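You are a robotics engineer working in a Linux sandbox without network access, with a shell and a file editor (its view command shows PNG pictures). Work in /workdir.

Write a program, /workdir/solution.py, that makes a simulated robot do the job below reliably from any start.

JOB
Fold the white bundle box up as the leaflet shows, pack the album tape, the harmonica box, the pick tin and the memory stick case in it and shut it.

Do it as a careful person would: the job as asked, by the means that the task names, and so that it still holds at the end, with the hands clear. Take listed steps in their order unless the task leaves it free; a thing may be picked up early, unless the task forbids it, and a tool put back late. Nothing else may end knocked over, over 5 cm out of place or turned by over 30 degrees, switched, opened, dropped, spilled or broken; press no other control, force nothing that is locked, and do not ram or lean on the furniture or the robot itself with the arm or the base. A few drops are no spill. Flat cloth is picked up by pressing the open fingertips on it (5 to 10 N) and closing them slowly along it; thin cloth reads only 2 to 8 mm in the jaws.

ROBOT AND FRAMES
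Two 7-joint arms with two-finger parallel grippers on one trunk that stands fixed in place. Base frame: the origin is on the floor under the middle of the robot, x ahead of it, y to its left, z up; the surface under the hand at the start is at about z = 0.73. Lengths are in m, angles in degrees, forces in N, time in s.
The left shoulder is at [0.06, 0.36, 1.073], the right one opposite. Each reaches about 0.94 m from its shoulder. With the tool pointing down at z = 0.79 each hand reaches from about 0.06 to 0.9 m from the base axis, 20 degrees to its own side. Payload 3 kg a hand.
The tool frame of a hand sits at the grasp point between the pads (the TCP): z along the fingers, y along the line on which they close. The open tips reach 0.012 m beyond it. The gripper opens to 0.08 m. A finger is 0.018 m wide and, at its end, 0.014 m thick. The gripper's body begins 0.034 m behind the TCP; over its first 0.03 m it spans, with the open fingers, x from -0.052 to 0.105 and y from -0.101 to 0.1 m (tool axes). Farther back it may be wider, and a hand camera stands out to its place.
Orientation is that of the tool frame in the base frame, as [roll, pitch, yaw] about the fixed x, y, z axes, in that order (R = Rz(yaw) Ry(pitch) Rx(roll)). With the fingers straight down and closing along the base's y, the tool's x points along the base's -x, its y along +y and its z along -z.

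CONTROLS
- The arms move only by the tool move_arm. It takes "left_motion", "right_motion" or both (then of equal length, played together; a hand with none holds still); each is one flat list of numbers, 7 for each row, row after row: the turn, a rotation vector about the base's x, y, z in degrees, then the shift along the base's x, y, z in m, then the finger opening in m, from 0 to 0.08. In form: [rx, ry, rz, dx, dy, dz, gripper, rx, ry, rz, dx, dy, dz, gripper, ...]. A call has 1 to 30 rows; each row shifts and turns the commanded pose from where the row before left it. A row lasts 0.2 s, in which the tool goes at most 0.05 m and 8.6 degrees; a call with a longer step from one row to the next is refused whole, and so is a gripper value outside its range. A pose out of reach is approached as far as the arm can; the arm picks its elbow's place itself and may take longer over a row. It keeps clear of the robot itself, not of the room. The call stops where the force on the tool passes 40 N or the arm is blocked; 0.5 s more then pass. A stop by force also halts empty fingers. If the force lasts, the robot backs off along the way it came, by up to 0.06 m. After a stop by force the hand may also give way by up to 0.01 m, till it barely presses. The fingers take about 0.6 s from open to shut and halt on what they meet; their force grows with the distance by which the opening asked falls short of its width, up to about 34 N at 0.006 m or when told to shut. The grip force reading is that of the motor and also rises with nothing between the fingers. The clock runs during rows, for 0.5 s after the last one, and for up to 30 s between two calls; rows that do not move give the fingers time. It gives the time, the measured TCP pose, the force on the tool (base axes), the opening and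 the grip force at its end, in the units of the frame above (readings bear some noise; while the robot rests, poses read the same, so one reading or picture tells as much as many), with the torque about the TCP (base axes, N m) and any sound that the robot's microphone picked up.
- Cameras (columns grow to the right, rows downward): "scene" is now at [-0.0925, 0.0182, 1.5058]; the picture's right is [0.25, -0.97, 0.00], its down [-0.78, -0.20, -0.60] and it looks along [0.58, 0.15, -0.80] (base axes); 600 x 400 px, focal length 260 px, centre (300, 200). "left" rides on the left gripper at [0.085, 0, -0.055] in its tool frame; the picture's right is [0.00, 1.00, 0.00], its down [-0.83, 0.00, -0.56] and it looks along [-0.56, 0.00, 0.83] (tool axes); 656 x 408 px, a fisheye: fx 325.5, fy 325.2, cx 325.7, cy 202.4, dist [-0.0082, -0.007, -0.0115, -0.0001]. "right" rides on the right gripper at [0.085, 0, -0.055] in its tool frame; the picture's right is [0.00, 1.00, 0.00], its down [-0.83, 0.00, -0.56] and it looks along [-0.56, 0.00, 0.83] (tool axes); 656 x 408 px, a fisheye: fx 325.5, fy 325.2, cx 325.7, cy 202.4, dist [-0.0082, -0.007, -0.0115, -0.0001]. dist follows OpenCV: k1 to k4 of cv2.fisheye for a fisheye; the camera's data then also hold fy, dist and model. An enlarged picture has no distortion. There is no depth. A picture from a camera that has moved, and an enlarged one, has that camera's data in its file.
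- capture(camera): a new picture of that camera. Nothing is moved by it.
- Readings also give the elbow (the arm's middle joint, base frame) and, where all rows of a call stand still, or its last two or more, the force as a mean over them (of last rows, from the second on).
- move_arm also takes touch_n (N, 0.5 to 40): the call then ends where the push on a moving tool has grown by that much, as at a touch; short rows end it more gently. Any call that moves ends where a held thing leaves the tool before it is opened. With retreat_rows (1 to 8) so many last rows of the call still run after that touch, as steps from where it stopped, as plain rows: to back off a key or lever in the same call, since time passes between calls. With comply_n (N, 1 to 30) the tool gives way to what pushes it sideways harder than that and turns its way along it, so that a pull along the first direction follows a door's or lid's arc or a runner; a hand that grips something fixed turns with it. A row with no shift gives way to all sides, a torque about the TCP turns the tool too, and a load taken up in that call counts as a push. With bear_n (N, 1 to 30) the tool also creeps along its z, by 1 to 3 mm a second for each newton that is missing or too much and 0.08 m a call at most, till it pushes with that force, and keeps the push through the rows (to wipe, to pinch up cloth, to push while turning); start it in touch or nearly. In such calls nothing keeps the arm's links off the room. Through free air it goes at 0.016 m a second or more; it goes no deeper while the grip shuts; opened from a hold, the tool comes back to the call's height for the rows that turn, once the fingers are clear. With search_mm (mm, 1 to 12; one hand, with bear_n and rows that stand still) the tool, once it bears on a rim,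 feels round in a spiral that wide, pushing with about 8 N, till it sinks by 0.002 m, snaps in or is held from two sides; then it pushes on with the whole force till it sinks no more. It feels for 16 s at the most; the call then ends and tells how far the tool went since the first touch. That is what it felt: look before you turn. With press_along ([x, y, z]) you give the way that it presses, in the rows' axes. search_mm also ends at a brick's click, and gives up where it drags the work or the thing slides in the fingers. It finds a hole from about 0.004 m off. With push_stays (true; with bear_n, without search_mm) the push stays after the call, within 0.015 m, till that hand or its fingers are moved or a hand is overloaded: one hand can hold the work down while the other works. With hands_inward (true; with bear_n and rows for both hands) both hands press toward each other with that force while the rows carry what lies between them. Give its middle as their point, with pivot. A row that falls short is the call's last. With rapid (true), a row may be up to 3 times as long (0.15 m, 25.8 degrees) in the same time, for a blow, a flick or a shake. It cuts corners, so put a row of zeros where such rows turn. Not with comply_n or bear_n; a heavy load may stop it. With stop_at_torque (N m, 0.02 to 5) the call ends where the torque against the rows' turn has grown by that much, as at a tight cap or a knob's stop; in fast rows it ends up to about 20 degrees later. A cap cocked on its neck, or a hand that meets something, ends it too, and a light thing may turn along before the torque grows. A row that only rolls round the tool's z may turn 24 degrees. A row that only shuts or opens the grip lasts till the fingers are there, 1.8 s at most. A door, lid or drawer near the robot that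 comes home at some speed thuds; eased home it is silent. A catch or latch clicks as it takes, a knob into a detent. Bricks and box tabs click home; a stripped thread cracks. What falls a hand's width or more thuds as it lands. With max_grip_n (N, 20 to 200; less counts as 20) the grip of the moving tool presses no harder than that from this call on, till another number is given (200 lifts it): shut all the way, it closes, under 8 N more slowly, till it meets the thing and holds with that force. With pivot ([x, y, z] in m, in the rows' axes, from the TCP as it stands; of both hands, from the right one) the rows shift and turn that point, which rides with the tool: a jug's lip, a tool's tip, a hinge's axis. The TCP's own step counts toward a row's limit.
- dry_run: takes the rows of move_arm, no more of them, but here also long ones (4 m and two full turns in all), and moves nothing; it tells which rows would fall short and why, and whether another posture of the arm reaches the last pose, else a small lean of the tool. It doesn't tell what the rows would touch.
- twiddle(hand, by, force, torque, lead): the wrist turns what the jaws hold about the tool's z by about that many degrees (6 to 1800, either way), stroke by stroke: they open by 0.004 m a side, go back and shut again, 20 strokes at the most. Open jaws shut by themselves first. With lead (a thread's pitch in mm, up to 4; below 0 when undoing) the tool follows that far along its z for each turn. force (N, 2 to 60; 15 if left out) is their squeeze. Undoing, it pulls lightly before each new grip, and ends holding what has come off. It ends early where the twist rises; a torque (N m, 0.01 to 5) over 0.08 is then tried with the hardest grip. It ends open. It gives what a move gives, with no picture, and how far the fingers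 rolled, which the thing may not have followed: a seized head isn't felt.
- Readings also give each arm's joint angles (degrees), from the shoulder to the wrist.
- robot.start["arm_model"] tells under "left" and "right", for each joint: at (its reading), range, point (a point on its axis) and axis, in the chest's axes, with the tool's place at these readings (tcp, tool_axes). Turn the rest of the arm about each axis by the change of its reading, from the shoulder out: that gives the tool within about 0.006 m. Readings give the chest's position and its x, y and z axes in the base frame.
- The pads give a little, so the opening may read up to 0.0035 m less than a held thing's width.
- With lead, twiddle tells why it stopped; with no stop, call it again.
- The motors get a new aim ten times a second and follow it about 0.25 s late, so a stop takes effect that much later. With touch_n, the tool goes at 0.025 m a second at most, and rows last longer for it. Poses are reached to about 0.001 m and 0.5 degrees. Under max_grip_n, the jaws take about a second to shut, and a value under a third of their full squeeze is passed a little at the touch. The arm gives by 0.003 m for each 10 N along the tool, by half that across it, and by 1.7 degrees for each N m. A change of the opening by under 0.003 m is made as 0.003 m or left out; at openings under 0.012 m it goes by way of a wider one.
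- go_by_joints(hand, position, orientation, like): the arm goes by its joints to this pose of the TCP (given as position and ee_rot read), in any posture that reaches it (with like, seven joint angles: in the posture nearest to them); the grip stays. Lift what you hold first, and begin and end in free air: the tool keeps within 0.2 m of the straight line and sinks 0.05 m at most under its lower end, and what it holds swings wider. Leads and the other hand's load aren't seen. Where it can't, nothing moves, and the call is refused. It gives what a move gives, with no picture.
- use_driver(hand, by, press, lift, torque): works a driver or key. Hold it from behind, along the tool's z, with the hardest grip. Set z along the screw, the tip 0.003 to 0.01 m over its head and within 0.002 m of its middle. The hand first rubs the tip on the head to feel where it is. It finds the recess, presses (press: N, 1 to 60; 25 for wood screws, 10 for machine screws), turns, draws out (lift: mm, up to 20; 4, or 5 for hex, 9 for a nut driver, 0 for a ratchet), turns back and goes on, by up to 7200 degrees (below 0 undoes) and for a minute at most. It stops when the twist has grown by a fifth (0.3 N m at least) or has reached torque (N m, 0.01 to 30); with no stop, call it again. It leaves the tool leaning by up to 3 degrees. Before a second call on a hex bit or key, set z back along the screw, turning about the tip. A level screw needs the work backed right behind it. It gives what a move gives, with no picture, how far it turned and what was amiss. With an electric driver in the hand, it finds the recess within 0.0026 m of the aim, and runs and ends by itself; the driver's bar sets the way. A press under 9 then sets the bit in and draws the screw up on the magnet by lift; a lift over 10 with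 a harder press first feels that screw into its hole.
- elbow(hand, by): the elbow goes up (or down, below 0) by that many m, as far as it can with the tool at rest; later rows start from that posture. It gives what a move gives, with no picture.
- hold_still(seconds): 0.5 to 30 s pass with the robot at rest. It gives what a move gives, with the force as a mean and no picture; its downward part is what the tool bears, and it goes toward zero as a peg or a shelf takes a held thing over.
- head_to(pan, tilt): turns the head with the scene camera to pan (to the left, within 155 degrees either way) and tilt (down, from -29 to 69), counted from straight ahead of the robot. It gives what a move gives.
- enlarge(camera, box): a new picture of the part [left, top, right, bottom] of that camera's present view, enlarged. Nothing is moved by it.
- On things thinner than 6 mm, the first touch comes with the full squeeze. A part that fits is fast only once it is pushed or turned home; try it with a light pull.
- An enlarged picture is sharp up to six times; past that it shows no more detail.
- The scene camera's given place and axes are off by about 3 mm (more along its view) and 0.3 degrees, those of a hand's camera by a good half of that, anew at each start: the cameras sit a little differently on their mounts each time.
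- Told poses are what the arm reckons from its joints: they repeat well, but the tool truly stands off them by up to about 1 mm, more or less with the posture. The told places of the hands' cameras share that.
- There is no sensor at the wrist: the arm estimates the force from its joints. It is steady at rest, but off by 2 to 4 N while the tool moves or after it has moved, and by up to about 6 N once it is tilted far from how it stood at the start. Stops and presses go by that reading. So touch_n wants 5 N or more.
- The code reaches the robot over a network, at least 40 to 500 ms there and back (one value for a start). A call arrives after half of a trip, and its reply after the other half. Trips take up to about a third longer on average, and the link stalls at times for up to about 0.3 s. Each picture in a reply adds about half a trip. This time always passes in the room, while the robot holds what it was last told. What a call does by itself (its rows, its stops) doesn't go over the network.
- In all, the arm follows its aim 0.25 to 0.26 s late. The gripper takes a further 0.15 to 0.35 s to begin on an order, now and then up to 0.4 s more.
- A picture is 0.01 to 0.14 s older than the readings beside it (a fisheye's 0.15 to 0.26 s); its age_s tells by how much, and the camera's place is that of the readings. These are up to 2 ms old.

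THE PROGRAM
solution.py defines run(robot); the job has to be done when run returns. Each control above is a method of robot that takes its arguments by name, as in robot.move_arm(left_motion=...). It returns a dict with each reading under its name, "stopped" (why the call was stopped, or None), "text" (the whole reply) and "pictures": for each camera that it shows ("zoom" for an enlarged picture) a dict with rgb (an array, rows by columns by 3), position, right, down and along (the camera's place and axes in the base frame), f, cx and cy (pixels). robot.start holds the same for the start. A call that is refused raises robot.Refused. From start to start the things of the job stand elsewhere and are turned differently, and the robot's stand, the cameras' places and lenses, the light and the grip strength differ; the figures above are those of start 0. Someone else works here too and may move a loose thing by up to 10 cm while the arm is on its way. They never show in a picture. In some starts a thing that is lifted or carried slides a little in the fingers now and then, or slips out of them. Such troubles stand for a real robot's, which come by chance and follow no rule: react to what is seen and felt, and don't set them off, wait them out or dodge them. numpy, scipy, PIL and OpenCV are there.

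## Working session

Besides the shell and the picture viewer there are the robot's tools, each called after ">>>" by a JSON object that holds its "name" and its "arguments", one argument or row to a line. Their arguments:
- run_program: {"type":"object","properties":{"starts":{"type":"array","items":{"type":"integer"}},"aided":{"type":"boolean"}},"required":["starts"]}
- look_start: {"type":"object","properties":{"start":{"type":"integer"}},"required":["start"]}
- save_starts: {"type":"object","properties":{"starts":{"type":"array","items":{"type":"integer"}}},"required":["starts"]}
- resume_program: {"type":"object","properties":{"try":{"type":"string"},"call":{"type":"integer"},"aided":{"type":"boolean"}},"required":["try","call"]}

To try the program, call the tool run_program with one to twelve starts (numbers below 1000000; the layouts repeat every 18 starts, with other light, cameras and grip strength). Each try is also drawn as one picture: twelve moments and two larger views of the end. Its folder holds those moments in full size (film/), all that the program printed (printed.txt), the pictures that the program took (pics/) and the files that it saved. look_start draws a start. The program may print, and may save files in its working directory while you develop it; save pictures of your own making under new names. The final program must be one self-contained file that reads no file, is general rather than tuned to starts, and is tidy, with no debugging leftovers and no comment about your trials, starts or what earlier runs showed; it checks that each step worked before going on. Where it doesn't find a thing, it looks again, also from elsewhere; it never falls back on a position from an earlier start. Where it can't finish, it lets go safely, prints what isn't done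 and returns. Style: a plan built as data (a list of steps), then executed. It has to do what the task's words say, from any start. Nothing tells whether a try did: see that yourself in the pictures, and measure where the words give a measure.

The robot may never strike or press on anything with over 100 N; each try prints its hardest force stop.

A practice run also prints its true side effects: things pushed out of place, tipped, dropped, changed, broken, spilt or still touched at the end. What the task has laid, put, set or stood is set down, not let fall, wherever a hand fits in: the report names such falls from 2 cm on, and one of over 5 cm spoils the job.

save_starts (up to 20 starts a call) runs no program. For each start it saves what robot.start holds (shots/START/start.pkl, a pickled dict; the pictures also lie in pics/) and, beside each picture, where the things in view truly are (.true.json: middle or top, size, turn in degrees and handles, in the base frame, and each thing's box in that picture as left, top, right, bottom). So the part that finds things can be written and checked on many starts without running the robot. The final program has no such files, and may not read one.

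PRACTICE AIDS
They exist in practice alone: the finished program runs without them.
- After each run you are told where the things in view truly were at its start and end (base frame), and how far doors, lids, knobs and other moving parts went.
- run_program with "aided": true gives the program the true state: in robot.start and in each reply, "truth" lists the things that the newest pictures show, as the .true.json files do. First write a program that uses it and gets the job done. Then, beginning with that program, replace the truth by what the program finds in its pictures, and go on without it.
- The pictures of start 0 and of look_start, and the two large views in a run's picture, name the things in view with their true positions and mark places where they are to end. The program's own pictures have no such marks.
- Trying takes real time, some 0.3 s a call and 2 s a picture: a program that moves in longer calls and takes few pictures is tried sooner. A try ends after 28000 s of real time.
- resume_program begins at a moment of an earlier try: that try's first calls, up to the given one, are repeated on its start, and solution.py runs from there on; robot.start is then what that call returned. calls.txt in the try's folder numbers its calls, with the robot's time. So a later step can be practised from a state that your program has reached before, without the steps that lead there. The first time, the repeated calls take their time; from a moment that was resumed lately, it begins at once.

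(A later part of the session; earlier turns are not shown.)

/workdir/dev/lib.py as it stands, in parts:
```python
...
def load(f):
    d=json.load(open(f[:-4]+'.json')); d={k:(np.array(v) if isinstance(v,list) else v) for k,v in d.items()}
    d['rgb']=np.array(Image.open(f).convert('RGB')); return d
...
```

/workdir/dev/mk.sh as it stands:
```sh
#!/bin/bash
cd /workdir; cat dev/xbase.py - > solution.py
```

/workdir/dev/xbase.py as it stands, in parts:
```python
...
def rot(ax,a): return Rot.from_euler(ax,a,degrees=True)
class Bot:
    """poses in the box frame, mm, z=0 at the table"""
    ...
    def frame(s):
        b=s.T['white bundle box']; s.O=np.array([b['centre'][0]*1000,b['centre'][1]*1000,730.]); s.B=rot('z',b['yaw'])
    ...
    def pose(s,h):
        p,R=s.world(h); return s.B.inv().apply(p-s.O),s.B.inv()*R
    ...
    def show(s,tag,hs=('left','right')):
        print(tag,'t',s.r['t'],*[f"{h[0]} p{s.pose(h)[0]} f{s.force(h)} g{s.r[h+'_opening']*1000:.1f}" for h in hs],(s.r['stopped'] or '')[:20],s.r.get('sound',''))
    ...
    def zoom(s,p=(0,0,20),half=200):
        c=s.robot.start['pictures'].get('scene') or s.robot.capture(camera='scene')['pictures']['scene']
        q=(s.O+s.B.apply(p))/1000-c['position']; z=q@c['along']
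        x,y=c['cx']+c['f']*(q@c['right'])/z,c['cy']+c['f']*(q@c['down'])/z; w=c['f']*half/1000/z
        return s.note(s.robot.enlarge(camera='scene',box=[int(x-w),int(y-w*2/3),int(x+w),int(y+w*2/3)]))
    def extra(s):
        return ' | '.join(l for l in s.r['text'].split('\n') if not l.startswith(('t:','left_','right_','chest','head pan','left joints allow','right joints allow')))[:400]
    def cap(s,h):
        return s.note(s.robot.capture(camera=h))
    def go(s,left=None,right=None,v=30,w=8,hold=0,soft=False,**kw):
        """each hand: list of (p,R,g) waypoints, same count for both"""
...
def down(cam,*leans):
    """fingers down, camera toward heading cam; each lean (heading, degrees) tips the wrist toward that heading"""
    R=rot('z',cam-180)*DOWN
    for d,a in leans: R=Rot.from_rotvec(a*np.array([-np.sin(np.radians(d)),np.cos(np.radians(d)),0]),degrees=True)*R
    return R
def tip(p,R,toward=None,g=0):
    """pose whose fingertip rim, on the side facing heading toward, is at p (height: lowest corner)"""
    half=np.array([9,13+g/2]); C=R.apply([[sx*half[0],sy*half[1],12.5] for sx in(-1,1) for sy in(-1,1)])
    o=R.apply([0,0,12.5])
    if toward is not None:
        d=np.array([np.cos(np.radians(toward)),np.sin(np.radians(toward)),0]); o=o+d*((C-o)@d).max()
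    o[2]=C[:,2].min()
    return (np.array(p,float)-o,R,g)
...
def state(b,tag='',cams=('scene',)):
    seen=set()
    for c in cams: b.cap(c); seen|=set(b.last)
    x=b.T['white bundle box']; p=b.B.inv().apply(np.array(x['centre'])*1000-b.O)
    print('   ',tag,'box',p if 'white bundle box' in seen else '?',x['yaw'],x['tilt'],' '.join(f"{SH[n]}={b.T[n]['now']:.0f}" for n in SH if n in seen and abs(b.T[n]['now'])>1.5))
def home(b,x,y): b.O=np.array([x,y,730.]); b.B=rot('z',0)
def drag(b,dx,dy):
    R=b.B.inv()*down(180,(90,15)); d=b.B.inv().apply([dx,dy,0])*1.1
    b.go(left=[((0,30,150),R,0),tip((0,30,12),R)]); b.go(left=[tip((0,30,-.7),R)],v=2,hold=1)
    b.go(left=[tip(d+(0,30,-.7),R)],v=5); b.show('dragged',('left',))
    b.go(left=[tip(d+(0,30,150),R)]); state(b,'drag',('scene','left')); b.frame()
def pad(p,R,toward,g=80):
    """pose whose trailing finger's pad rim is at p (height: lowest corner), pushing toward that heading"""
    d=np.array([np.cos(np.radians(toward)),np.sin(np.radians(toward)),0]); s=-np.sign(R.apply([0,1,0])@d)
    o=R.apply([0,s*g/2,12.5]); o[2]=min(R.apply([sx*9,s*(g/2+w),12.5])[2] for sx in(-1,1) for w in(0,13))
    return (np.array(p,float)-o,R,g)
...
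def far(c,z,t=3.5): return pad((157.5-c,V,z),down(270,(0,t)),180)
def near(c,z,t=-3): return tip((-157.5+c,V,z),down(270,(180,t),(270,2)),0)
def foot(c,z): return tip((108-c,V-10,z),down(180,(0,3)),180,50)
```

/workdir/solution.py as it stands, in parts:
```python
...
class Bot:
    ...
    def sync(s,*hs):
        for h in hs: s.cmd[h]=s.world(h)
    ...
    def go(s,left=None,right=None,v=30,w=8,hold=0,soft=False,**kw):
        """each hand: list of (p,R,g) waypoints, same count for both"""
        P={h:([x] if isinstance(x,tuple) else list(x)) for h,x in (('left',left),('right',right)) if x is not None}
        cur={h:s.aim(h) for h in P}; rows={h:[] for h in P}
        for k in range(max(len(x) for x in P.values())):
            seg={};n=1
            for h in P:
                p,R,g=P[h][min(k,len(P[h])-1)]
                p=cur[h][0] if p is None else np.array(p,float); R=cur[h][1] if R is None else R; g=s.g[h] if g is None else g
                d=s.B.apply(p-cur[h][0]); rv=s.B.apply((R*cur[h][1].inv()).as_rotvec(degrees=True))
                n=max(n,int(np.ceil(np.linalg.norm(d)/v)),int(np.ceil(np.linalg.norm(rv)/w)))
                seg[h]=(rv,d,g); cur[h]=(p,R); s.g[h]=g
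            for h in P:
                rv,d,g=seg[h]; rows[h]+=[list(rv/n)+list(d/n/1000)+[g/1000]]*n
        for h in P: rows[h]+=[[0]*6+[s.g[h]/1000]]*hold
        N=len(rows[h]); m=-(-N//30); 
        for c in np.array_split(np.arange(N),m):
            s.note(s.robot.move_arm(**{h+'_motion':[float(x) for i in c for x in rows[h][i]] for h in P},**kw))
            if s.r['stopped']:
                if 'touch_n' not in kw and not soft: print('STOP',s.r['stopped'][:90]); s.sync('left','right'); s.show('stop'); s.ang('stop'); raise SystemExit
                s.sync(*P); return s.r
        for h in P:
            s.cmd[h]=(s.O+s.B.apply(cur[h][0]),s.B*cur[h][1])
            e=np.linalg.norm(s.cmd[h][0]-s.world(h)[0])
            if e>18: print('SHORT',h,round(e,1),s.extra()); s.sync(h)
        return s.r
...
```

```bash
cd /workdir; python3 - <<'EOF'
s=open('dev/xbase.py').read()
s=s.replace("def near(c,z,t=-3): return tip((-157.5+c,V,z),down(270,(180,t),(270,2)),0)","def near(c,z,t=4.5): return pad((-157.5+c,V,z),down(270,(180,t)),0,50)")
s+='''def carry(b,x,y):
    b.go(left=[far(0,150)],right=[((-170,-200,220),down(270),50),near(-8,150)])
    b.go(left=[far(-8,150),far(-8,10)],right=[near(-8,150),near(-8,10)])
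    b.go(left=[far(-8,-1)],right=[near(-8,-1)],v=2,hold=1); b.show('down')
    b.go(left=[far(2,-1)],right=[near(2,-1)],v=2,hold=1); b.show('clamp')
    b.O[:2]=(x,y); y0=b.T['white bundle box']['yaw']; O0=np.array(b.T['white bundle box']['centre'])*1000
    L=[];Rr=[];b.B=rot('z',0)
    for k in np.linspace(0,1,9)[1:]:
        Q=rot('z',y0*(1-k)); o=np.r_[(O0-b.O)[:2]*(1-k),0]
        for W,(p,R,g) in((L,far(2,-1)),(Rr,near(2,-1))): W.append((o+Q.apply(p),Q*R,g))
    b.go(left=L,right=Rr,v=6,hold=1); b.show('carried'); state(b,'',('left',))
'''
open('dev/xbase.py','w').write(s)
EOF
dev/mk.sh <<'EOF'
def run(robot):
    b=Bot(robot); b.frame()
    drag(b,-30,0); carry(b,480,140)
    b.go(left=[far(5,-1)],right=[near(5,-1)],v=2,hold=1); b.show('pre')
    for c,z,c2,z2 in [(5,16,5,5),(13,20,7,5),(21,33,6,5),(30,45,4,3)]:
        b.go(left=[far(c,z)],right=[near(c2,z2)],v=2,hold=1); b.show(f'{c},{z}'); state(b,'',('left',))
    b.go(left=[far(42,47,5),far(53,45,10)],v=3,hold=1); b.show('90'); state(b,'',('left',)); print(b.extra())
    b.go(left=[far(68,41,15),far(83,32,20)],v=3,hold=1); b.show('135'); state(b,'',('left',))
    b.zoom()
EOF
```

```text
(no output)
```

>>> {"name": "run_program", "arguments": {
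  "starts": [13],
  "aided": true
}}

```text
start 13: the program ran to its end; ended at 46 s after 26 calls; force stops 0; side effects: none; picture: runs/029_start13/film.png
truly, at the start (base frame, m): white bundle box middle [0.508, 0.153, 0.731], turned 32.0 degrees; album tape middle [0.606, -0.227, 0.773], turned -92.0 degrees; white bundle box inside top [0.507, 0.154, 0.733], turned 32.0 degrees; harmonica box middle [0.516, -0.224, 0.751], turned -92.0 degrees; pick tin middle [0.432, -0.172, 0.748], turned -92.0 degrees; memory stick case middle [0.43, -0.267, 0.747], turned -92.0 degrees; white bundle box right side middle [0.621, 0.222, 0.731], turned to 0.0 degrees (shut 90.0, open 0.0); white bundle box right back ear middle [0.562, 0.317, 0.731], turned to 0.0 degrees (shut 90.0, open 0.0); box leaflet middle [0.804, 0.138, 0.863], turned -90.0 degrees; white bundle box right front ear middle [0.68, 0.127, 0.731], turned to -0.0 degrees (shut 90.0, open 0.0); white bundle box back wall middle [0.449, 0.249, 0.731], turned to -0.0 degrees (shut 90.0, open 0.0); white bundle box front wall middle [0.567, 0.057, 0.731], turned to -0.0 degrees (shut 90.0, open 0.0); white bundle box wall top middle [0.582, 0.033, 0.731], turned to -0.0 degrees (shut 90.0, open 0.0); white bundle box right lid wing middle [0.495, 0.406, 0.731], turned to 0.0 degrees (shut 90.0, open 0.0); bundle goods board middle [0.511, -0.224, 0.742], turned -92.0 degrees; white bundle box inner wall middle [0.597, 0.009, 0.731], turned to -0.0 degrees (shut 90.0, open 0.0)
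truly, at the end (base frame, m): white bundle box middle [0.478, 0.14, 0.732], turned 1.0 degrees; white bundle box inside top [0.478, 0.142, 0.733], turned 1.0 degrees; pick tin middle [0.432, -0.172, 0.748], turned -92.0 degrees; memory stick case middle [0.43, -0.267, 0.747], turned -92.0 degrees; white bundle box left side middle [0.346, 0.139, 0.732], turned to 0.2 degrees (shut 90.0, open 0.0); white bundle box left back ear middle [0.345, 0.251, 0.732], turned to 0.1 degrees (shut 90.0, open 0.0); white bundle box back wall middle [0.477, 0.253, 0.732], turned to -0.0 degrees (shut 90.0, open 0.0); white bundle box right side middle [0.61, 0.142, 0.735], turned to 7.3 degrees (shut 90.0, open 0.0); white bundle box right back ear middle [0.609, 0.253, 0.735], turned to -0.0 degrees (shut 90.0, open 0.0); white bundle box left front ear middle [0.347, 0.027, 0.732], turned to 0.1 degrees (shut 90.0, open 0.0); white bundle box left lid wing middle [0.354, 0.362, 0.732], turned to 0.5 degrees (shut 90.0, open 0.0); white bundle box front wall middle [0.479, 0.028, 0.732], turned to 0.0 degrees (shut 90.0, open 0.0); white bundle box lid middle [0.476, 0.36, 0.732], turned to 0.0 degrees (shut 90.0, open 0.0); white bundle box right front ear middle [0.611, 0.029, 0.735], turned to -0.0 degrees (shut 90.0, open 0.0); white bundle box right lid wing middle [0.597, 0.364, 0.732], turned to 0.0 degrees (shut 90.0, open 0.0); white bundle box wall top middle [0.479, -0.001, 0.732], turned to 0.0 degrees (shut 90.0, open 0.0)
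truly, parts that move: white bundle box right side turns from 90 (shut) to 0 (open) degrees: 0 at the start, -0.1 to 14.5 on the way, 7.3 at the end; white bundle box right back ear turns from 90 (shut) to 0 (open) degrees: 0 at the start, 0 to 0.1 on the way, -0 at the end; white bundle box right front ear turns from 90 (shut) to 0 (open) degrees: -0 at the start, -0 to 0.1 on the way, -0 at the end; white bundle box back wall turns from 90 (shut) to 0 (open) degrees: -0 at the start, -1.4 to 0.3 on the way, -0 at the end; white bundle box front wall turns from 90 (shut) to 0 (open) degrees: -0 at the start, -0 to -0 on the way, 0 at the end; white bundle box wall top turns from 90 (shut) to 0 (open) degrees: -0 at the start, -0 to -0 on the way, 0 at the end; white bundle box right lid wing turns from 90 (shut) to 0 (open) degrees: 0 at the start, 0 to 0 on the way, 0 at the end; white bundle box inner wall turns from 90 (shut) to 0 (open) degrees: -0 at the start, -0 to -0 on the way, -0 at the end
dragged t 7.3 l p[-24.8  49.4  17.7] f[ 5.4 -0.6  6.8] g0.0  
    drag box [-22.   13.8   2. ] 31.0 0 
down t 20.0 l p[126.6  49.1  15.2] f[1.1 0.6 0.3] g79.8 r p[-142.1   49.8   14.5] f[-0.3 -0.4 -0.4] g49.9  
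clamp t 22.0 l p[117.2  49.4  15.1] f[4.5 1.5 1. ] g80.0 r p[-132.9   50.1   14.6] f[-2.4  0.4 -0.5] g50.4  
carried t 26.1 l p[117.2  49.   15.3] f[1.4 1.7 1.7] g80.0 r p[-132.7   49.9   14.7] f[-3.2 -1.2 -1.8] g50.1  
     box [ 0. -1.  2.] 1.0 0 
pre t 27.8 l p[116.2  48.9  15.6] f[8.1 0.5 0.2] g80.0 r p[-132.6   50.6   14.4] f[-8.6 -1.5 -1.4] g50.8  
5,16 t 30.5 l p[116.   49.4  32. ] f[ 7.   2.4 -0.3] g80.0 r p[-132.6   50.3   19.9] f[-7.3 -0.6 -1.8] g50.8  
     box [-1. -1. 13.] 1.0 2 
13,20 t 32.8 l p[111.4  49.9  37.8] f[16.4  2.1  0. ] g80.0 r p[-135.5   51.3   19.3] f[-16.8  -0.2  -1.9] g52.0  
     box [-5.  0. 15.] 1.0 4 ls=2
21,33 t 35.6 l p[105.3  49.4  52.6] f[19.6  0.7  0.8] g80.0 r p[-138.4   51.2   18.7] f[-20.1   0.4  -2.1] g52.4  
     box [-8.  0. 13.] 0.0 5 ls=7 rs=14
30,45 t 38.5 l p[89.8 49.2 60.4] f[ 0.8  2.1 -1.9] g80.0 r p[-130.2   49.6   19.2] f[0.7 0.8 1.5] g49.9  
     box [-2.  0.  2.] 1.0 0 rs=7
90 t 41.6 l p[68.3 49.6 66.6] f[2.3 0.9 0. ] g80.0 r p[-130.2   49.6   19.3] f[0.8 0.8 1.5] g49.9  
     box [-2.  0.  2.] 1.0 0 rs=7

135 t 44.9 l p[42.3 49.5 61.8] f[3.  0.6 0.6] g80.0 r p[-130.2   49.6   19.3] f[0.3 1.  0.5] g49.9  
     box [-2.  0.  2.] 1.0 0 rs=7
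```

```bash
cd /workdir; sed -n 8,16p runs/029*/calls.txt; dev/mk.sh <<'EOF'
def run(robot):
    b=Bot(robot); home(b,480,140); b.g={'left':80,'right':50}
    b.go(left=[far(-8,1)],right=[near(-8,1)],v=3); b.cap('left'); b.frame()
    H=down(180,(270,25))
    b.go(right=[near(-8,100)]); b.go(right=[tip((-40,V,100),H),tip((-40,V,14),H)])
    b.go(right=[tip((-40,V,-5),H)],left=[far(-5,-1)],v=2,hold=2); b.show('hold'); print(b.extra())
    b.go(left=[far(8,-1)],v=2,hold=1); b.show('pre')
    for a,i in [(10,8),(20,8),(30,8),(45,7),(60,5)]:
        c=51*(1-np.cos(np.radians(a)))+i; z=51*np.sin(np.radians(a))+(1 if a<35 else 0)
        b.go(left=[far(c,z)],v=2,hold=1); b.show(f'{a}'); state(b,'',('left',))
    b.go(left=[far(42,45,5),far(53,43,10)],v=3,hold=1); b.show('90'); state(b,'',('left',)); print(b.extra())
    b.go(left=[far(68,41,15),far(83,32,20)],v=3,hold=1); b.show('135'); state(b,'',('left',)); print(b.extra())
    b.zoom()
EOF
```

```text
8 17.9 s move_arm
9 20.0 s move_arm
10 22.0 s move_arm
11 26.1 s move_arm
12 26.3 s capture
13 27.8 s move_arm
14 30.5 s move_arm
15 30.7 s capture
16 32.8 s move_arm
```

>>> {"name": "resume_program", "arguments": {
  "try": "029_start13",
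  "call": 12,
  "aided": true
}}

```text
start 13: the program ran to its end; ended at 38 s after 6 calls; force stops 0; side effects: none; picture: runs/030_start13/film.png
truly, at the start (base frame, m): white bundle box middle [0.508, 0.153, 0.731], turned 32.0 degrees; album tape middle [0.606, -0.227, 0.773], turned -92.0 degrees; white bundle box inside top [0.507, 0.154, 0.733], turned 32.0 degrees; harmonica box middle [0.516, -0.224, 0.751], turned -92.0 degrees; pick tin middle [0.432, -0.172, 0.748], turned -92.0 degrees; memory stick case middle [0.43, -0.267, 0.747], turned -92.0 degrees; white bundle box right side middle [0.621, 0.222, 0.731], turned to 0.0 degrees (shut 90.0, open 0.0); white bundle box right back ear middle [0.562, 0.317, 0.731], turned to 0.0 degrees (shut 90.0, open 0.0); box leaflet middle [0.804, 0.138, 0.863], turned -90.0 degrees; white bundle box right front ear middle [0.68, 0.127, 0.731], turned to -0.0 degrees (shut 90.0, open 0.0); white bundle box back wall middle [0.449, 0.249, 0.731], turned to -0.0 degrees (shut 90.0, open 0.0); white bundle box front wall middle [0.567, 0.057, 0.731], turned to -0.0 degrees (shut 90.0, open 0.0); white bundle box wall top middle [0.582, 0.033, 0.731], turned to -0.0 degrees (shut 90.0, open 0.0); white bundle box right lid wing middle [0.495, 0.406, 0.731], turned to 0.0 degrees (shut 90.0, open 0.0); bundle goods board middle [0.511, -0.224, 0.742], turned -92.0 degrees; white bundle box inner wall middle [0.597, 0.009, 0.731], turned to -0.0 degrees (shut 90.0, open 0.0)
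truly, at the end (base frame, m): white bundle box middle [0.48, 0.139, 0.732], turned 1.0 degrees; white bundle box inside top [0.48, 0.141, 0.733], turned 1.0 degrees; white bundle box right side middle [0.612, 0.14, 0.732], turned to -0.1 degrees (shut 90.0, open 0.0); white bundle box right back ear middle [0.611, 0.252, 0.732], turned to 0.1 degrees (shut 90.0, open 0.0); white bundle box left side middle [0.348, 0.138, 0.732], turned to -0.2 degrees (shut 90.0, open 0.0); white bundle box left back ear middle [0.347, 0.25, 0.732], turned to 0.1 degrees (shut 90.0, open 0.0); white bundle box back wall middle [0.479, 0.251, 0.732], turned to -0.2 degrees (shut 90.0, open 0.0); white bundle box right front ear middle [0.613, 0.028, 0.732], turned to 0.1 degrees (shut 90.0, open 0.0); white bundle box right lid wing middle [0.6, 0.363, 0.732], turned to 0.0 degrees (shut 90.0, open 0.0); white bundle box left front ear middle [0.349, 0.025, 0.732], turned to 0.1 degrees (shut 90.0, open 0.0); white bundle box left lid wing middle [0.356, 0.361, 0.732], turned to 0.0 degrees (shut 90.0, open 0.0); white bundle box front wall middle [0.481, 0.027, 0.732], turned to 0.0 degrees (shut 90.0, open 0.0); box leaflet middle [0.804, 0.138, 0.863], turned -90.0 degrees; white bundle box lid middle [0.478, 0.358, 0.732], turned to 0.2 degrees (shut 90.0, open 0.0); white bundle box wall top middle [0.481, -0.002, 0.732], turned to 0.0 degrees (shut 90.0, open 0.0); white bundle box inner wall middle [0.482, -0.03, 0.732], turned to -0.0 degrees (shut 90.0, open 0.0)
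truly, parts that move: white bundle box right side turns from 90 (shut) to 0 (open) degrees: 0 at the start, -0.1 to 0.1 on the way, -0.1 at the end; white bundle box right back ear turns from 90 (shut) to 0 (open) degrees: 0 at the start, 0 to 0.1 on the way, 0.1 at the end; white bundle box right front ear turns from 90 (shut) to 0 (open) degrees: -0 at the start, -0 to 0.1 on the way, 0.1 at the end; white bundle box back wall turns from 90 (shut) to 0 (open) degrees: -0 at the start, -0.3 to -0 on the way, -0.2 at the end; white bundle box front wall turns from 90 (shut) to 0 (open) degrees: -0 at the start, -0 to -0 on the way, 0 at the end; white bundle box wall top turns from 90 (shut) to 0 (open) degrees: -0 at the start, -0 to -0 on the way, 0 at the end; white bundle box right lid wing turns from 90 (shut) to 0 (open) degrees: 0 at the start, 0 to 0 on the way, 0 at the end; white bundle box inner wall turns from 90 (shut) to 0 (open) degrees: -0 at the start, -0 to -0 on the way, -0 at the end
SHORT right 121.2 right hand out of reach, approached as far as the arm can: row 3 (row 3: the arm would meet the other arm; short by 0.009 m and 8.0 degrees)
STOP stopped in row 24 (left hand): the arm was blocked (arm near the other arm); the commanded
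stop t 38.0 l p[125.2  49.7  16.4] f[ 0.8  2.2 -1.1] g80.0 r p[-98.6  47.9  82. ] f[ 0.9 -0.3  1.1] g0.0 stopped in row 24 (l 
  ANG stop [0.48, 0.139, 0.732] 1.0 0 {}
```

```bash
cd /workdir; python3 - <<'EOF'
import pickle,numpy as np
s=pickle.load(open('shots/0/start.pkl','rb'))
m=s['arm_model']
for h in m:
    print(h, m[h].keys() if isinstance(m[h],dict) else type(m[h]))
print(m['left'])
EOF
dev/mk.sh <<'EOF'
def run(robot):
    b=Bot(robot); home(b,0,0); rng=np.random.default_rng(1); log=[]
    def rec(k): log.append((k,{x:b.r[x] for x in b.r if x not in('pictures','truth','arm_model')}))
    def rnd(h):
        cam=rng.choice([90,180,270] if h=='left' else [180,270,360])+rng.uniform(-20,20)
        return down(cam,(rng.uniform(30,150) if h=='left' else rng.uniform(190,310),rng.choice([0,0,15,30])))
    for k in range(45):
        c=np.array([rng.uniform(400,470),rng.uniform(80,300),200]); a=np.radians(rng.uniform(-15,150))
        d=np.array([np.cos(a),np.sin(a),0]); RL,RR=rnd('left'),rnd('right'); dz=np.array([0,0,rng.uniform(-30,30)])
        try:
            b.go(left=[((430,420,200),None,40)],right=[((400,-120,200),None,40)],v=50,soft=True); b.sync('left','right')
            b.go(left=[((430,420,200),down(180),40),((430,420,200),RL,40),(c+d*120+(0,120,0),RL,40)],right=[((400,-120,200),down(270),40),((400,-120,200),RR,40),(c-d*120-(0,120,0)+dz,RR,40)],v=50,w=8.5,soft=True); b.sync('left','right'); rec('a')
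            b.go(left=[(c+d*150,RL,40)],right=[(c-d*150+dz,RR,40)],v=40,soft=True); b.sync('left','right'); rec('b')
            b.go(left=[(c+d*10,RL,40)],right=[(c-d*10+dz,RR,40)],v=10,soft=True); b.sync('left','right'); rec('c')
        except robot.Refused as e: print(e)
    pickle.dump(log,open('log.pkl','wb'))
EOF
sed -i "s/if e>18: print('SHORT',h,round(e,1),s.extra()); s.sync(h)/if e>18: s.sync(h)/" solution.py
```

```text
left dict_keys(['at', 'range', 'point', 'axis', 'slides', 'tcp', 'tool_axes'])
right dict_keys(['at', 'range', 'point', 'axis', 'slides', 'tcp', 'tool_axes'])
{'at': [3.72, -2.23, 1.04, 133.48, 0.03, 48.74, 4.73], 'range': [[-164.0, 164.0], [-99.0, 99.0], [-164.0, 164.0], [6.0, 174.0], [-164.0, 164.0], [-33.0, 179.0], [-209.0, 119.0]], 'point': [[0.06, 0.36, 0.0], [0.06, 0.36, 0.0], [0.0477, 0.3608, 0.3158], [0.1299, 0.354, 0.319], [0.4718, 0.3256, 0.1278], [0.4718, 0.3256, 0.1278], [0.5595, 0.3184, 0.0208]], 'axis': [[0.0, 0.0, -1.0], [0.0648, 0.9979, 0.0], [0.0388, -0.0025, -0.9992], [0.0829, 0.9966, 0.0007], [-0.7493, 0.0619, 0.6593], [0.0826, 0.9966, 0.0003], [-0.0003, -0.0003, 1.0]], 'slides': [False, False, False, False, False, False, False], 'tcp': [0.5596, 0.3184, -0.0792], 'tool_axes': [[-1.0, 0.0001, -0.0003], [0.0001, 1.0, 0.0003], [0.0003, 0.0003, -1.0]]}
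```

>>> {"name": "run_program", "arguments": {
  "starts": [12]
}}

```text
start 12: the program ran to its end; ended at 516 s after 183 calls; force stops 17, the hardest at 61 N; side effects: none; picture: runs/031_start12/film.png
truly, at the start (base frame, m): white bundle box middle [0.576, 0.251, 0.731], turned 30.0 degrees; album tape middle [0.553, -0.226, 0.773], turned -174.0 degrees; white bundle box inside top [0.575, 0.253, 0.733], turned 30.0 degrees; harmonica box middle [0.543, -0.136, 0.751], turned -174.0 degrees; pick tin middle [0.585, -0.047, 0.748], turned -174.0 degrees; memory stick case middle [0.49, -0.056, 0.747], turned -174.0 degrees; bundle goods board middle [0.543, -0.131, 0.742], turned -174.0 degrees; white bundle box back wall middle [0.52, 0.348, 0.731], turned to -0.0 degrees (shut 90.0, open 0.0); white bundle box left side middle [0.461, 0.185, 0.731], turned to 0.0 degrees (shut 90.0, open 0.0); white bundle box front wall middle [0.632, 0.154, 0.731], turned to -0.0 degrees (shut 90.0, open 0.0); white bundle box left back ear middle [0.406, 0.282, 0.731], turned to 0.0 degrees (shut 90.0, open 0.0); white bundle box wall top middle [0.646, 0.129, 0.731], turned to -0.0 degrees (shut 90.0, open 0.0); white bundle box right side middle [0.69, 0.317, 0.731], turned to 0.0 degrees (shut 90.0, open 0.0); white bundle box left front ear middle [0.518, 0.088, 0.731], turned to -0.0 degrees (shut 90.0, open 0.0); white bundle box right back ear middle [0.635, 0.414, 0.731], turned to 0.0 degrees (shut 90.0, open 0.0); white bundle box inner wall middle [0.66, 0.104, 0.731], turned to -0.0 degrees (shut 90.0, open 0.0)
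truly, at the end (base frame, m): white bundle box middle [0.576, 0.251, 0.731], turned 30.0 degrees; album tape middle [0.553, -0.226, 0.773], turned -174.0 degrees; white bundle box inside top [0.575, 0.253, 0.733], turned 30.0 degrees; harmonica box middle [0.543, -0.136, 0.751], turned -174.0 degrees; pick tin middle [0.585, -0.047, 0.748], turned -174.0 degrees; memory stick case middle [0.49, -0.056, 0.747], turned -174.0 degrees; white bundle box left lid wing middle [0.359, 0.383, 0.731], turned to 0.0 degrees (shut 90.0, open 0.0); white bundle box lid middle [0.467, 0.441, 0.731], turned to -0.0 degrees (shut 90.0, open 0.0); white bundle box back wall middle [0.52, 0.348, 0.731], turned to -0.0 degrees (shut 90.0, open 0.0); white bundle box left back ear middle [0.406, 0.282, 0.731], turned to 0.0 degrees (shut 90.0, open 0.0); bundle goods board middle [0.543, -0.131, 0.742], turned -174.0 degrees; white bundle box lid flap middle [0.415, 0.53, 0.731], turned to 0.0 degrees (shut 90.0, open 0.0); white bundle box right lid wing middle [0.57, 0.505, 0.731], turned to 0.0 degrees (shut 90.0, open 0.0); white bundle box left front ear middle [0.518, 0.088, 0.731], turned to -0.0 degrees (shut 90.0, open 0.0); white bundle box left side middle [0.461, 0.185, 0.731], turned to 0.0 degrees (shut 90.0, open 0.0); white bundle box right back ear middle [0.635, 0.414, 0.731], turned to 0.0 degrees (shut 90.0, open 0.0)
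truly, parts that move: white bundle box back wall turns from 90 (shut) to 0 (open) degrees: -0 at the start, -0 to -0 on the way, -0 at the end; white bundle box left side turns from 90 (shut) to 0 (open) degrees: 0 at the start, 0 to 0 on the way, 0 at the end; white bundle box front wall turns from 90 (shut) to 0 (open) degrees: -0 at the start, -0 to -0 on the way, -0 at the end; white bundle box left back ear turns from 90 (shut) to 0 (open) degrees: 0 at the start, 0 to 0 on the way, 0 at the end; white bundle box wall top turns from 90 (shut) to 0 (open) degrees: -0 at the start, -0 to -0 on the way, -0 at the end; white bundle box right side turns from 90 (shut) to 0 (open) degrees: 0 at the start, 0 to 0 on the way, 0 at the end; white bundle box left front ear turns from 90 (shut) to 0 (open) degrees: -0 at the start, -0 to -0 on the way, -0 at the end; white bundle box right back ear turns from 90 (shut) to 0 (open) degrees: 0 at the start, 0 to 0 on the way, 0 at the end
```

```bash
cd /workdir; ls runs/031*; cat > dev/kin.py <<'EOF'
import pickle,numpy as np
from scipy.spatial.transform import Rotation as Rot
M=pickle.load(open('/workdir/shots/0/start.pkl','rb'))['arm_model']
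CH=np.array([0,0,1073.1])
def rod(a,t):
    K=np.array([[0,-a[2],a[1]],[a[2],0,-a[0]],[-a[1],a[0],0]]); return np.eye(3)+np.sin(t)*K+(1-np.cos(t))*K@K
PT={h:np.array(M[h]['point'])*1000+CH for h in M}; AX={h:np.array(M[h]['axis'])/np.linalg.norm(M[h]['axis'],axis=1)[:,None] for h in M}
def fk(h,q):
    R=np.eye(3); t=np.zeros(3); P=[];A=[]
    for i in range(7):
        P.append(R@PT[h][i]+t); A.append(R@AX[h][i])
        Q=rod(AX[h][i],np.radians(q[i]-M[h]['at'][i])); t=t+R@(PT[h][i]-Q@PT[h][i]); R=R@Q
    return np.array(P),np.array(A),R@(np.array(M[h]['tcp'])*1000+CH)+t,R@np.array(M[h]['tool_axes']).T
def swivel(h,q):
    P,A,p,R=fk(h,q); w=P[5]-P[0]; w/=np.linalg.norm(w); e=P[3]-P[0]; e-=w*(e@w); up=np.array([0,0,1.])-w*w[2]; up/=np.linalg.norm(up)
    return np.degrees(np.arctan2(e@np.cross(up,w),e@up))   # + = elbow to the left
EOF
python3 - <<'EOF'
import sys; sys.path.insert(0,'dev')
from kin import *
import glob,re
np.set_printoptions(precision=0,suppress=True,linewidth=200)
L=pickle.load(open(glob.glob('runs/031*/**/log.pkl',recursive=True)[0],'rb'))
for k,r in L[:75]:
    if k!='c': continue
    t=re.findall(r'\(row \d+: ([^;]*);',r['text'])
    print(k,(r['stopped'] or '')[15:75],set(t),np.array(r['left_position'])*1000,np.array(r['right_position'])*1000,[round(swivel(h,r[h+'_joint angles'])) for h in('left','right')],np.array(r['left_joint angles']),np.array(r['right_joint angles']))
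EOF
```

```text
calls.txt
film
film.png
log.pkl
pics
printed.txt
solution.py
c 14 (right hand): the force on the tool passed its limit at 5 set() [481. 301. 934.] [379. 288. 903.] [0, 3] [  0.  -3.  -2. 145.  38.  53.  52.] [ 71.  34.  -5. 107.  39.   9.  29.]
c 13 (right hand): the force on the tool passed its limit at 4 set() [488. 232. 931.] [420. 166. 914.] [32, -6] [-87.  32.  92. 148.  -2.  35.  -2.] [  43.   26.   14.  108.   -8.   46. -116.]
c 14 (right hand): the force on the tool passed its limit at 4 {'the arm would meet the other arm'} [473. 183. 930.] [434. 102. 957.] [34, -11] [-84.  34.  90. 157. -39.  10. -31.] [  7.  16.  45. 126. -32.  30.  83.]
c 12 (left hand): the arm was blocked (hand on the other arm); set() [436. 163. 930.] [437.  49. 903.] [9, -6] [-110.   12.  130.  168.  -16.   -9.   40.] [ 25.  16.  22. 127.  -8.  37. -38.]
c  {'the arm would meet the other arm'} [452. 334. 930.] [438. 209. 948.] [10, -6] [-141.   15.  142.  156.  -13.   37.  116.] [  43.   26.   15.  107.  -23.   36. -117.]
c 14 (left hand): the arm was blocked (hand on the other arm); set() [482. 267. 931.] [409. 248. 929.] [40, -11] [-76.  40.  83. 133. -16.  66.   9.] [ 38.  31.  22. 105.  27.  31.  16.]
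c 14 (left hand): the arm was blocked (hand on the other arm); set() [421. 123. 928.] [425.  37. 956.] [41, -4] [-72.  41.  94. 149. -36.  41. -22.] [ 17.   8.  30. 128.  -4.  44. -45.]
c  {'joint 3, 7 at its end (1 is at the shoulder)'} [387. 244. 928.] [435. 142. 954.] [7, -7] [-145.   22.  162.  165.   -7.   36.  117.] [ 31.  19.  21. 116.  11.  39. -65.]
c  {'joint 3, 7 at its end (1 is at the shoulder)'} [398. 296. 930.] [495.  11. 920.] [6, -16] [-156.   22.  164.  165.   -8.   37.  119.] [ 164.  -22. -132.  136.  -53.    3.  -88.]
c 10 (right hand): the force on the tool passed its limit at 4 set() [499. 183. 929.] [401.  61. 942.] [20, 14] [-66.  20.  86. 140. -24.  44.  34.] [111.  16. -60. 130.  21.  40. -56.]
c  {'joint 1 at its end (1 is at the shoulder)'} [417. 212. 929.] [479. 134. 915.] [49, -85] [-90.  50. 100. 154. -47.  49. -26.] [164. -85. -91. 101. -74.  77. -84.]
c  {'the arm would meet the other arm'} [469. 124. 930.] [373.  74. 926.] [11, -44] [-38.  13.  60. 134.  21.  55. 105.] [ 158.  -44. -100.  126.  -55.   58.   92.]
c  {'joint 1 at its end (1 is at the shoulder)'} [405. 403. 930.] [479. 101. 919.] [-14, -83] [-38. -24.  35. 164.  22.  39. -25.] [164. -81. -89. 104. -81.  89. 100.]
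c  {'joint 1 at its end (1 is at the shoulder)'} [394. 258. 929.] [460. 155. 930.] [-69, -80] [-55. -72.  74. 169. 100.  84.  52.] [ 164.  -80.  -92.  107.  -80.   70. -106.]
c  {'joint 1 at its end (1 is at the shoulder)'} [536. 236. 931.] [277. 101. 909.] [-10, -73] [-92. -11. 107. 138.  16.  40. -87.] [164. -72. -90. 129. -76.  79. -79.]
c  {'joint 1 at its end (1 is at the shoulder)'} [538. 216. 930.] [392. 115. 950.] [29, -72] [-76.  30.  83. 149. -18.  11.   4.] [164. -70. -90. 114. -71.  82. -79.]
c  {'joint 1 at its end (1 is at the shoulder)'} [432. 437. 930.] [424. 113. 960.] [16, -68] [-140.   18.  123.  152.   -5.   47.   79.] [164. -66. -92. 110. -68.  80.  74.]
c 7 (right hand): the force on the tool passed its limit at 40 set() [452. 261. 930.] [454.  57. 917.] [15, -67] [-113.   18.  124.  154.  -24.   39.   27.] [155. -67. -95. 116. -71.  76.  88.]
c 13 (right hand): the force on the tool passed its limit at 4 set() [499. 197. 932.] [407. 162. 937.] [41, -77] [-74.  41.  85. 139. -14.  45.   4.] [158. -78. -96. 116. -72.  51.   9.]
c  {'joint 1 at its end (1 is at the shoulder)'} [556. 318. 928.] [353. 112. 913.] [25, -74] [-77.  26.  74. 135.   7.  43.  62.] [164. -73. -91. 120. -76.  81.  13.]
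c 14 (right hand): the force on the tool passed its limit at 4 set() [419. 204. 929.] [462. 126. 916.] [20, -73] [-112.   24.  125.  164.  -21.   21.   47.] [159. -74. -97. 111. -72.  62.  94.]
c  {'joint 1 at its end (1 is at the shoulder)'} [441. 457. 930.] [367. 113. 935.] [48, -72] [-127.   48.   95.  153.  -27.   44.   -3.] [164. -71. -90. 118. -73.  81.  22.]
c 5 (left hand): the arm was blocked (arm near the other arm); set() [526. 310. 930.] [297. 268. 911.] [9, 10] [-102.    9.  105.  148.   11.   28.   69.] [  85.   33.  -18.   98.   13.   51. -104.]
c 15 (left hand): the force on the tool passed its limit at 48 set() [426. 221. 931.] [401. 163. 902.] [26, -5] [-109.   29.  117.  171.    1.    3.  116.] [ 42.  22.  14. 122.  23.  23. -67.]
c 9 (left hand): the arm was blocked (arm near the other arm); set() [489. 160. 930.] [329. 158. 940.] [-27, -7] [-73. -27.  93. 137.  52.  58.  64.] [ 38.  17.  25. 119. -10.  46. -94.]
```

```bash
cd /workdir; cat >> dev/kin.py <<'EOF'
def seg(a,b,r,n=None):
    n=n or max(2,int(np.linalg.norm(b-a)/20)+1); return np.c_[np.linspace(a,b,n),np.full(n,r)]
def hand_spheres(p,R,g=40):
    T=lambda x,y,z: p+R@np.array([x,y,z],float)
    S={'body':np.vstack([seg(T(0,-82,-54),T(0,82,-54),20)]+[seg(T(x,-80,-80),T(x,80,-80),22) for x in(-9,9)]),
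       'fingers':np.vstack([np.vstack([seg(T(0,s*(g/2+7),4),T(0,s*(g/2+7),-6),8.5),seg(T(0,s*(g/2+9),-10),T(0,s*(g/2+15),-30),11)]) for s in(-1,1)]),
       'cam':np.vstack([seg(T(85,0,-57),T(85,0,-60),25),seg(T(85,0,-80),T(40,0,-100),14)]),
       'box':seg(T(-36,-15,-62),T(-36,15,-62),17),
       'l7':seg(T(0,0,-130),T(0,0,-250),47),'grip':seg(T(30,0,-132),T(62,0,-132),26)}
    return S
def spheres(h,q,g=40,side=-1):
    P,A,p,R=fk(h,q); S=hand_spheres(p,R,g); w=P[5]; a=A[5]*side; f=A[4]; f=f*np.sign(f@(P[3]-w))
    S['l6']=seg(w,P[6],48)
    S['wrist']=seg(w-a*5,w+a*75,50)
    S['fore']=np.vstack([seg(w+f*200,w+f*384,58),seg(w+a*75,w+f*200+a*60,40)])
    S['elbow']=seg(P[3]-A[3]*60,P[3]+A[3]*60,62)
    S['upper']=seg(P[0],P[2],62)
    S['sh']=seg(P[0]-A[1]*60,P[0]+A[1]*60,66)
    S['base']=np.vstack([seg(P[0],P[0]-(0,0,200),66),seg(P[0]-(20,0,280),P[0]-(60,0,280),90)])
    return S
def gap(S,T):
    best=(1e9,)
    for a in S:
        for b in T:
            d=(np.linalg.norm(S[a][:,None,:3]-T[b][None,:,:3],axis=2)-S[a][:,None,3]-T[b][None,:,3]).min()
            if d<best[0]: best=(round(d),a,b)
    return best
def ik(h,p,R,q0,sw=None,it=60):
    """nearest solution (least-norm steps); with sw the swivel is held"""
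    q=np.array(q0,float); lo,hi=np.array(M[h]['range']).T
    for _ in range(it):
        P,A,t,Q=fk(h,q); e=np.r_[p-t,200*Rot.from_matrix(R@Q.T).as_rotvec()]
        J=np.vstack([np.cross(A,t-P).T,200*A.T])
        if sw is not None:
            s=swivel(h,q); J=np.vstack([J,[200*(swivel(h,q+np.eye(7)[i]*.01)-s)/.01 for i in range(7)]]); e=np.r_[e,200*np.radians(sw-s)]
        n=np.linalg.norm(e)
        if n<.05: break
        q=np.clip(q+np.degrees(J.T@np.linalg.solve(J@J.T+30*np.eye(len(e)),e*min(1,60/n))),lo,hi)
    return q,n
EOF
python3 - <<'EOF'
import sys; sys.path.insert(0,'dev')
from kin import *
import glob,re
L=pickle.load(open('runs/031_start12/log.pkl','rb'))
for k,r in L:
    t=' '.join(set(re.findall(r'\(row \d+: ([^;]*);',r['text'])))+(r['stopped'] or '')
    kind='meet' if 'would meet the other' in t else ''
    kind+=' force' if 'force' in t else ' on' if 'on the other' in t else ' near' if 'near the other' in t else ''
    if not kind: continue
    print(k,kind.ljust(11),*[str(gap(spheres('left',r['left_joint angles'],40,s),spheres('right',r['right_joint angles'],40,s))).ljust(30) for s in(1,-1)])
EOF
```

```text
c  force      (4, 'body', 'body')            (4, 'body', 'body')           
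c  force      (-12, 'cam', 'body')           (-12, 'cam', 'body')          
c meet force  (-8, 'l6', 'body')             (-8, 'l6', 'body')            
c  on         (-6, 'body', 'l6')             (-6, 'body', 'l6')            
c meet        (-6, 'body', 'body')           (-6, 'body', 'body')          
c  on         (-7, 'cam', 'body')            (-7, 'cam', 'body')           
c  on         (6, 'box', 'box')              (6, 'box', 'box')             
c  force      (-3, 'body', 'body')           (-3, 'body', 'body')          
c meet        (-9, 'body', 'body')           (-9, 'body', 'body')          
c  force      (2, 'body', 'body')            (2, 'body', 'body')           
c  force      (-1, 'body', 'body')           (-1, 'body', 'body')          
c  force      (-9, 'body', 'l6')             (-9, 'body', 'l6')            
c  near       (43, 'wrist', 'l7')            (7, 'fore', 'l7')             
c  force      (-6, 'cam', 'l6')              (-6, 'cam', 'l6')             
c  near       (-5, 'fore', 'l7')             (-13, 'fore', 'l7')           
a meet near   (-3, 'fore', 'l7')             (-19, 'fore', 'l7')           
b meet        (-5, 'fore', 'l7')             (-22, 'fore', 'l7')           
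c meet        (-4, 'fore', 'l7')             (-22, 'fore', 'l7')           
a meet near   (-4, 'fore', 'l7')             (-23, 'fore', 'l7')           
c meet        (30, 'fore', 'l7')             (-11, 'fore', 'l7')           
c  force      (-6, 'body', 'cam')            (-6, 'body', 'cam')           
c  force      (-1, 'body', 'body')           (-1, 'body', 'body')          
c  on         (9, 'body', 'box')             (9, 'body', 'box')            
c  force      (-8, 'cam', 'box')             (-8, 'cam', 'box')            
c  force      (1, 'body', 'box')             (1, 'body', 'box')            
c meet        (15, 'l7', 'wrist')            (24, 'body', 'body')          
c  on         (-2, 'body', 'box')            (-2, 'body', 'box')           
c meet        (45, 'fore', 'l7')             (-3, 'fore', 'l7')            
c  force      (-11, 'cam', 'body')           (-11, 'cam', 'body')          
c  force      (-16, 'box', 'box')            (-16, 'box', 'box')           
c  near       (-19, 'body', 'cam')           (-19, 'body', 'cam')          
c  force      (5, 'body', 'body')            (5, 'body', 'body')           
c  force      (5, 'body', 'body')            (5, 'body', 'body')           
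```

```bash
cd /workdir; cat > dev/chk.py <<'EOF'
import sys; sys.path.insert(0,'/workdir/dev')
from kin import *
from xbase import *
PL=[(425,275),(450,190),(490,80),(535,310),(560,255),(530,150)]
Q0={'left':[-70,40,80,140,-15,45,0],'right':[35,25,15,115,0,45,-40]}
def solve(h,pose,O,B,sw):
    p=O+B.apply(pose[0]); R=(B*pose[1]).as_matrix(); best=None
    for j in(0,-120,100):
        q,n=ik(h,p,R,Q0[h][:6]+[j],sw)
        if best is None or n<best[1]: best=(q,n)
        if n<.5: break
    return best
def check(name,L,Rr,swl=40,swr=0,yaw=0,pl=PL,verbose=False):
    out=[]
    for x,y in pl:
        O=np.array([x,y,730.]); B=rot('z',yaw)
        ql,nl=solve('left',L,O,B,swl); qr,nr=solve('right',Rr,O,B,swr)
        g=gap(spheres('left',ql,L[2]),spheres('right',qr,Rr[2]))
        m=[min(np.min(q-np.array(M[h]['range'])[:,0]),np.min(np.array(M[h]['range'])[:,1]-q)) for h,q in(('left',ql),('right',qr))]
        out.append(f"{g[0]}{':'+g[1]+'-'+g[2] if g[0]<30 else ''}"+(' L!' if nl>.5 else f' l{m[0]:.0f}' if m[0]<12 else '')+(' R!' if nr>.5 else f' r{m[1]:.0f}' if m[1]<12 or qr[3]<45 else ''))
        if verbose: print(np.round(ql),np.round(qr))
    print(name.ljust(22),' | '.join(out))
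EOF
python3 - <<'EOF'
import sys; sys.path.insert(0,'dev')
from chk import *
for yaw in(0,15):
  for swl in(0,25,45):
    print('yaw',yaw,'swl',swl)
    for v in(0,50):
        check(f'clamp v{v}',pad((157,v,0),down(270,(0,4)),180),pad((-157,v,0),down(270,(180,4)),0,50),swl,yaw=yaw)
        check(f'45 v{v}',pad((143,v,36),down(270,(0,4)),180),pad((-143,v,36),down(270,(180,4)),0,50),swl,yaw=yaw)
    check('sweep0',tip((155,0,4),down(180),180,40),tip((-155,0,4),down(180),0,40),swl,yaw=yaw)
    check('sweep135',tip((80,0,32),down(180,(0,15)),180,40),tip((-80,0,32),down(180,(180,15)),0,40),swl,yaw=yaw)
EOF
```

```text
yaw 0 swl 0
clamp v0               38 | 42 | 53 l5 | 55 | 55 | 52 l11
45 v0                  15:wrist-wrist | 21:wrist-wrist | 25:fore-l7 l4 | 27:body-body | 27:body-body | 25:fore-l7 l11
clamp v50              40 | 42 | 52 l9 | 55 r21 | 55 | 55
45 v50                 16:wrist-wrist | 19:wrist-wrist | 27:body-body l8 | 27:body-body r24 | 27:body-body | 27:body-body
sweep0                 46 | 97 | 81 | 82 | 71 | 76
sweep135               31 | 24:wrist-wrist | 20:wrist-wrist | 51 | 50 | 40
yaw 0 swl 25
clamp v0               59 L! | 58 L! | 58 L! | 45 L! | 43 L! | 58 L!
45 v0                  31 L! | 30 L! | 30 L! | 18:fore-l7 L! | 17:fore-l7 L! | 31 L!
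clamp v50              53 L! | 59 L! | 59 L! | 42 l3 r21 | 40 l1 | 54 L!
45 v50                 29:body-body L! | 31 L! | 31 L! | 16:fore-l7 l3 r24 | 14:fore-l7 l0 | 28:fore-l7 L!
sweep0                 46 | 109 | 105 | 73 | 68 | 87
sweep135               34 | 35 | 36 | 53 | 56 | 49
yaw 0 swl 45
clamp v0               56 L! | 55 L! | 55 L! | 47 L! | 49 L! | 57 L!
45 v0                  28:body-body L! | 27:body-body L! | 27:body-body l0 | 23:fore-l7 L! | 27:fore-l7 L! | 29:body-body L!
clamp v50              58 L! | 56 L! | 55 L! | 37 L! r21 | 40 L! | 58 L!
45 v50                 30 L! | 28:body-body L! | 27:body-body L! | 13:fore-l7 L! r24 | 18:fore-l7 L! | 30 L!
sweep0                 46 | 119 | 124 | 73 | 74 | 102
sweep135               50 | 54 | 54 | 57 | 57 | 57
yaw 15 swl 0
clamp v0               55 l12 | 55 l3 | 56 L! | 55 | 53 l9 | 55 l0
45 v0                  27:body-body l11 | 27:body-body l2 | 28:body-body L! | 27:body-body | 25:fore-l7 l9 | 27:body-body L!
clamp v50              55 | 55 l8 | 55 L! | 55 | 55 | 55 l5
45 v50                 27:body-body | 27:body-body l7 | 27:body-body L! | 27:body-body | 27:body-body | 27:body-body l4
sweep0                 93 | 105 | 96 | 89 | 78 | 86
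sweep135               54 | 49 | 47 | 57 | 57 | 57
yaw 15 swl 25
clamp v0               55 L! | 55 L! | 55 l2 | 59 L! | 59 L! | 56 L!
45 v0                  28:body-body L! | 27:body-body L! | 27:body-body l2 | 31 L! | 31 L! | 28:body-body L!
clamp v50              56 L! | 55 L! | 55 l1 | 57 L! | 58 L! | 56 L!
45 v50                 29:body-body L! | 27:body-body L! | 27:body-body l1 | 29:body-body L! | 30 L! | 29:body-body L!
sweep0                 90 | 126 | 128 | 92 | 93 | 117
sweep135               57 | 57 | 57 | 57 | 57 | 57
yaw 15 swl 45
clamp v0               55 l6 | 55 l11 | 55 | 56 L! | 56 L! | 55 l4
45 v0                  27:body-body l5 | 27:body-body l11 | 27:body-body | 28:body-body L! | 28:body-body L! | 27:body-body l5
clamp v50              55 l1 | 55 l8 | 55 l12 | 58 L! | 57 L! | 55 l3
45 v50                 27:body-body l1 | 27:body-body l8 | 27:body-body | 30 L! | 29:body-body L! | 27:body-body l3
sweep0                 85 | 138 | 141 | 106 | 110 | 129
sweep135               57 | 57 | 57 | 57 | 57 | 57
```

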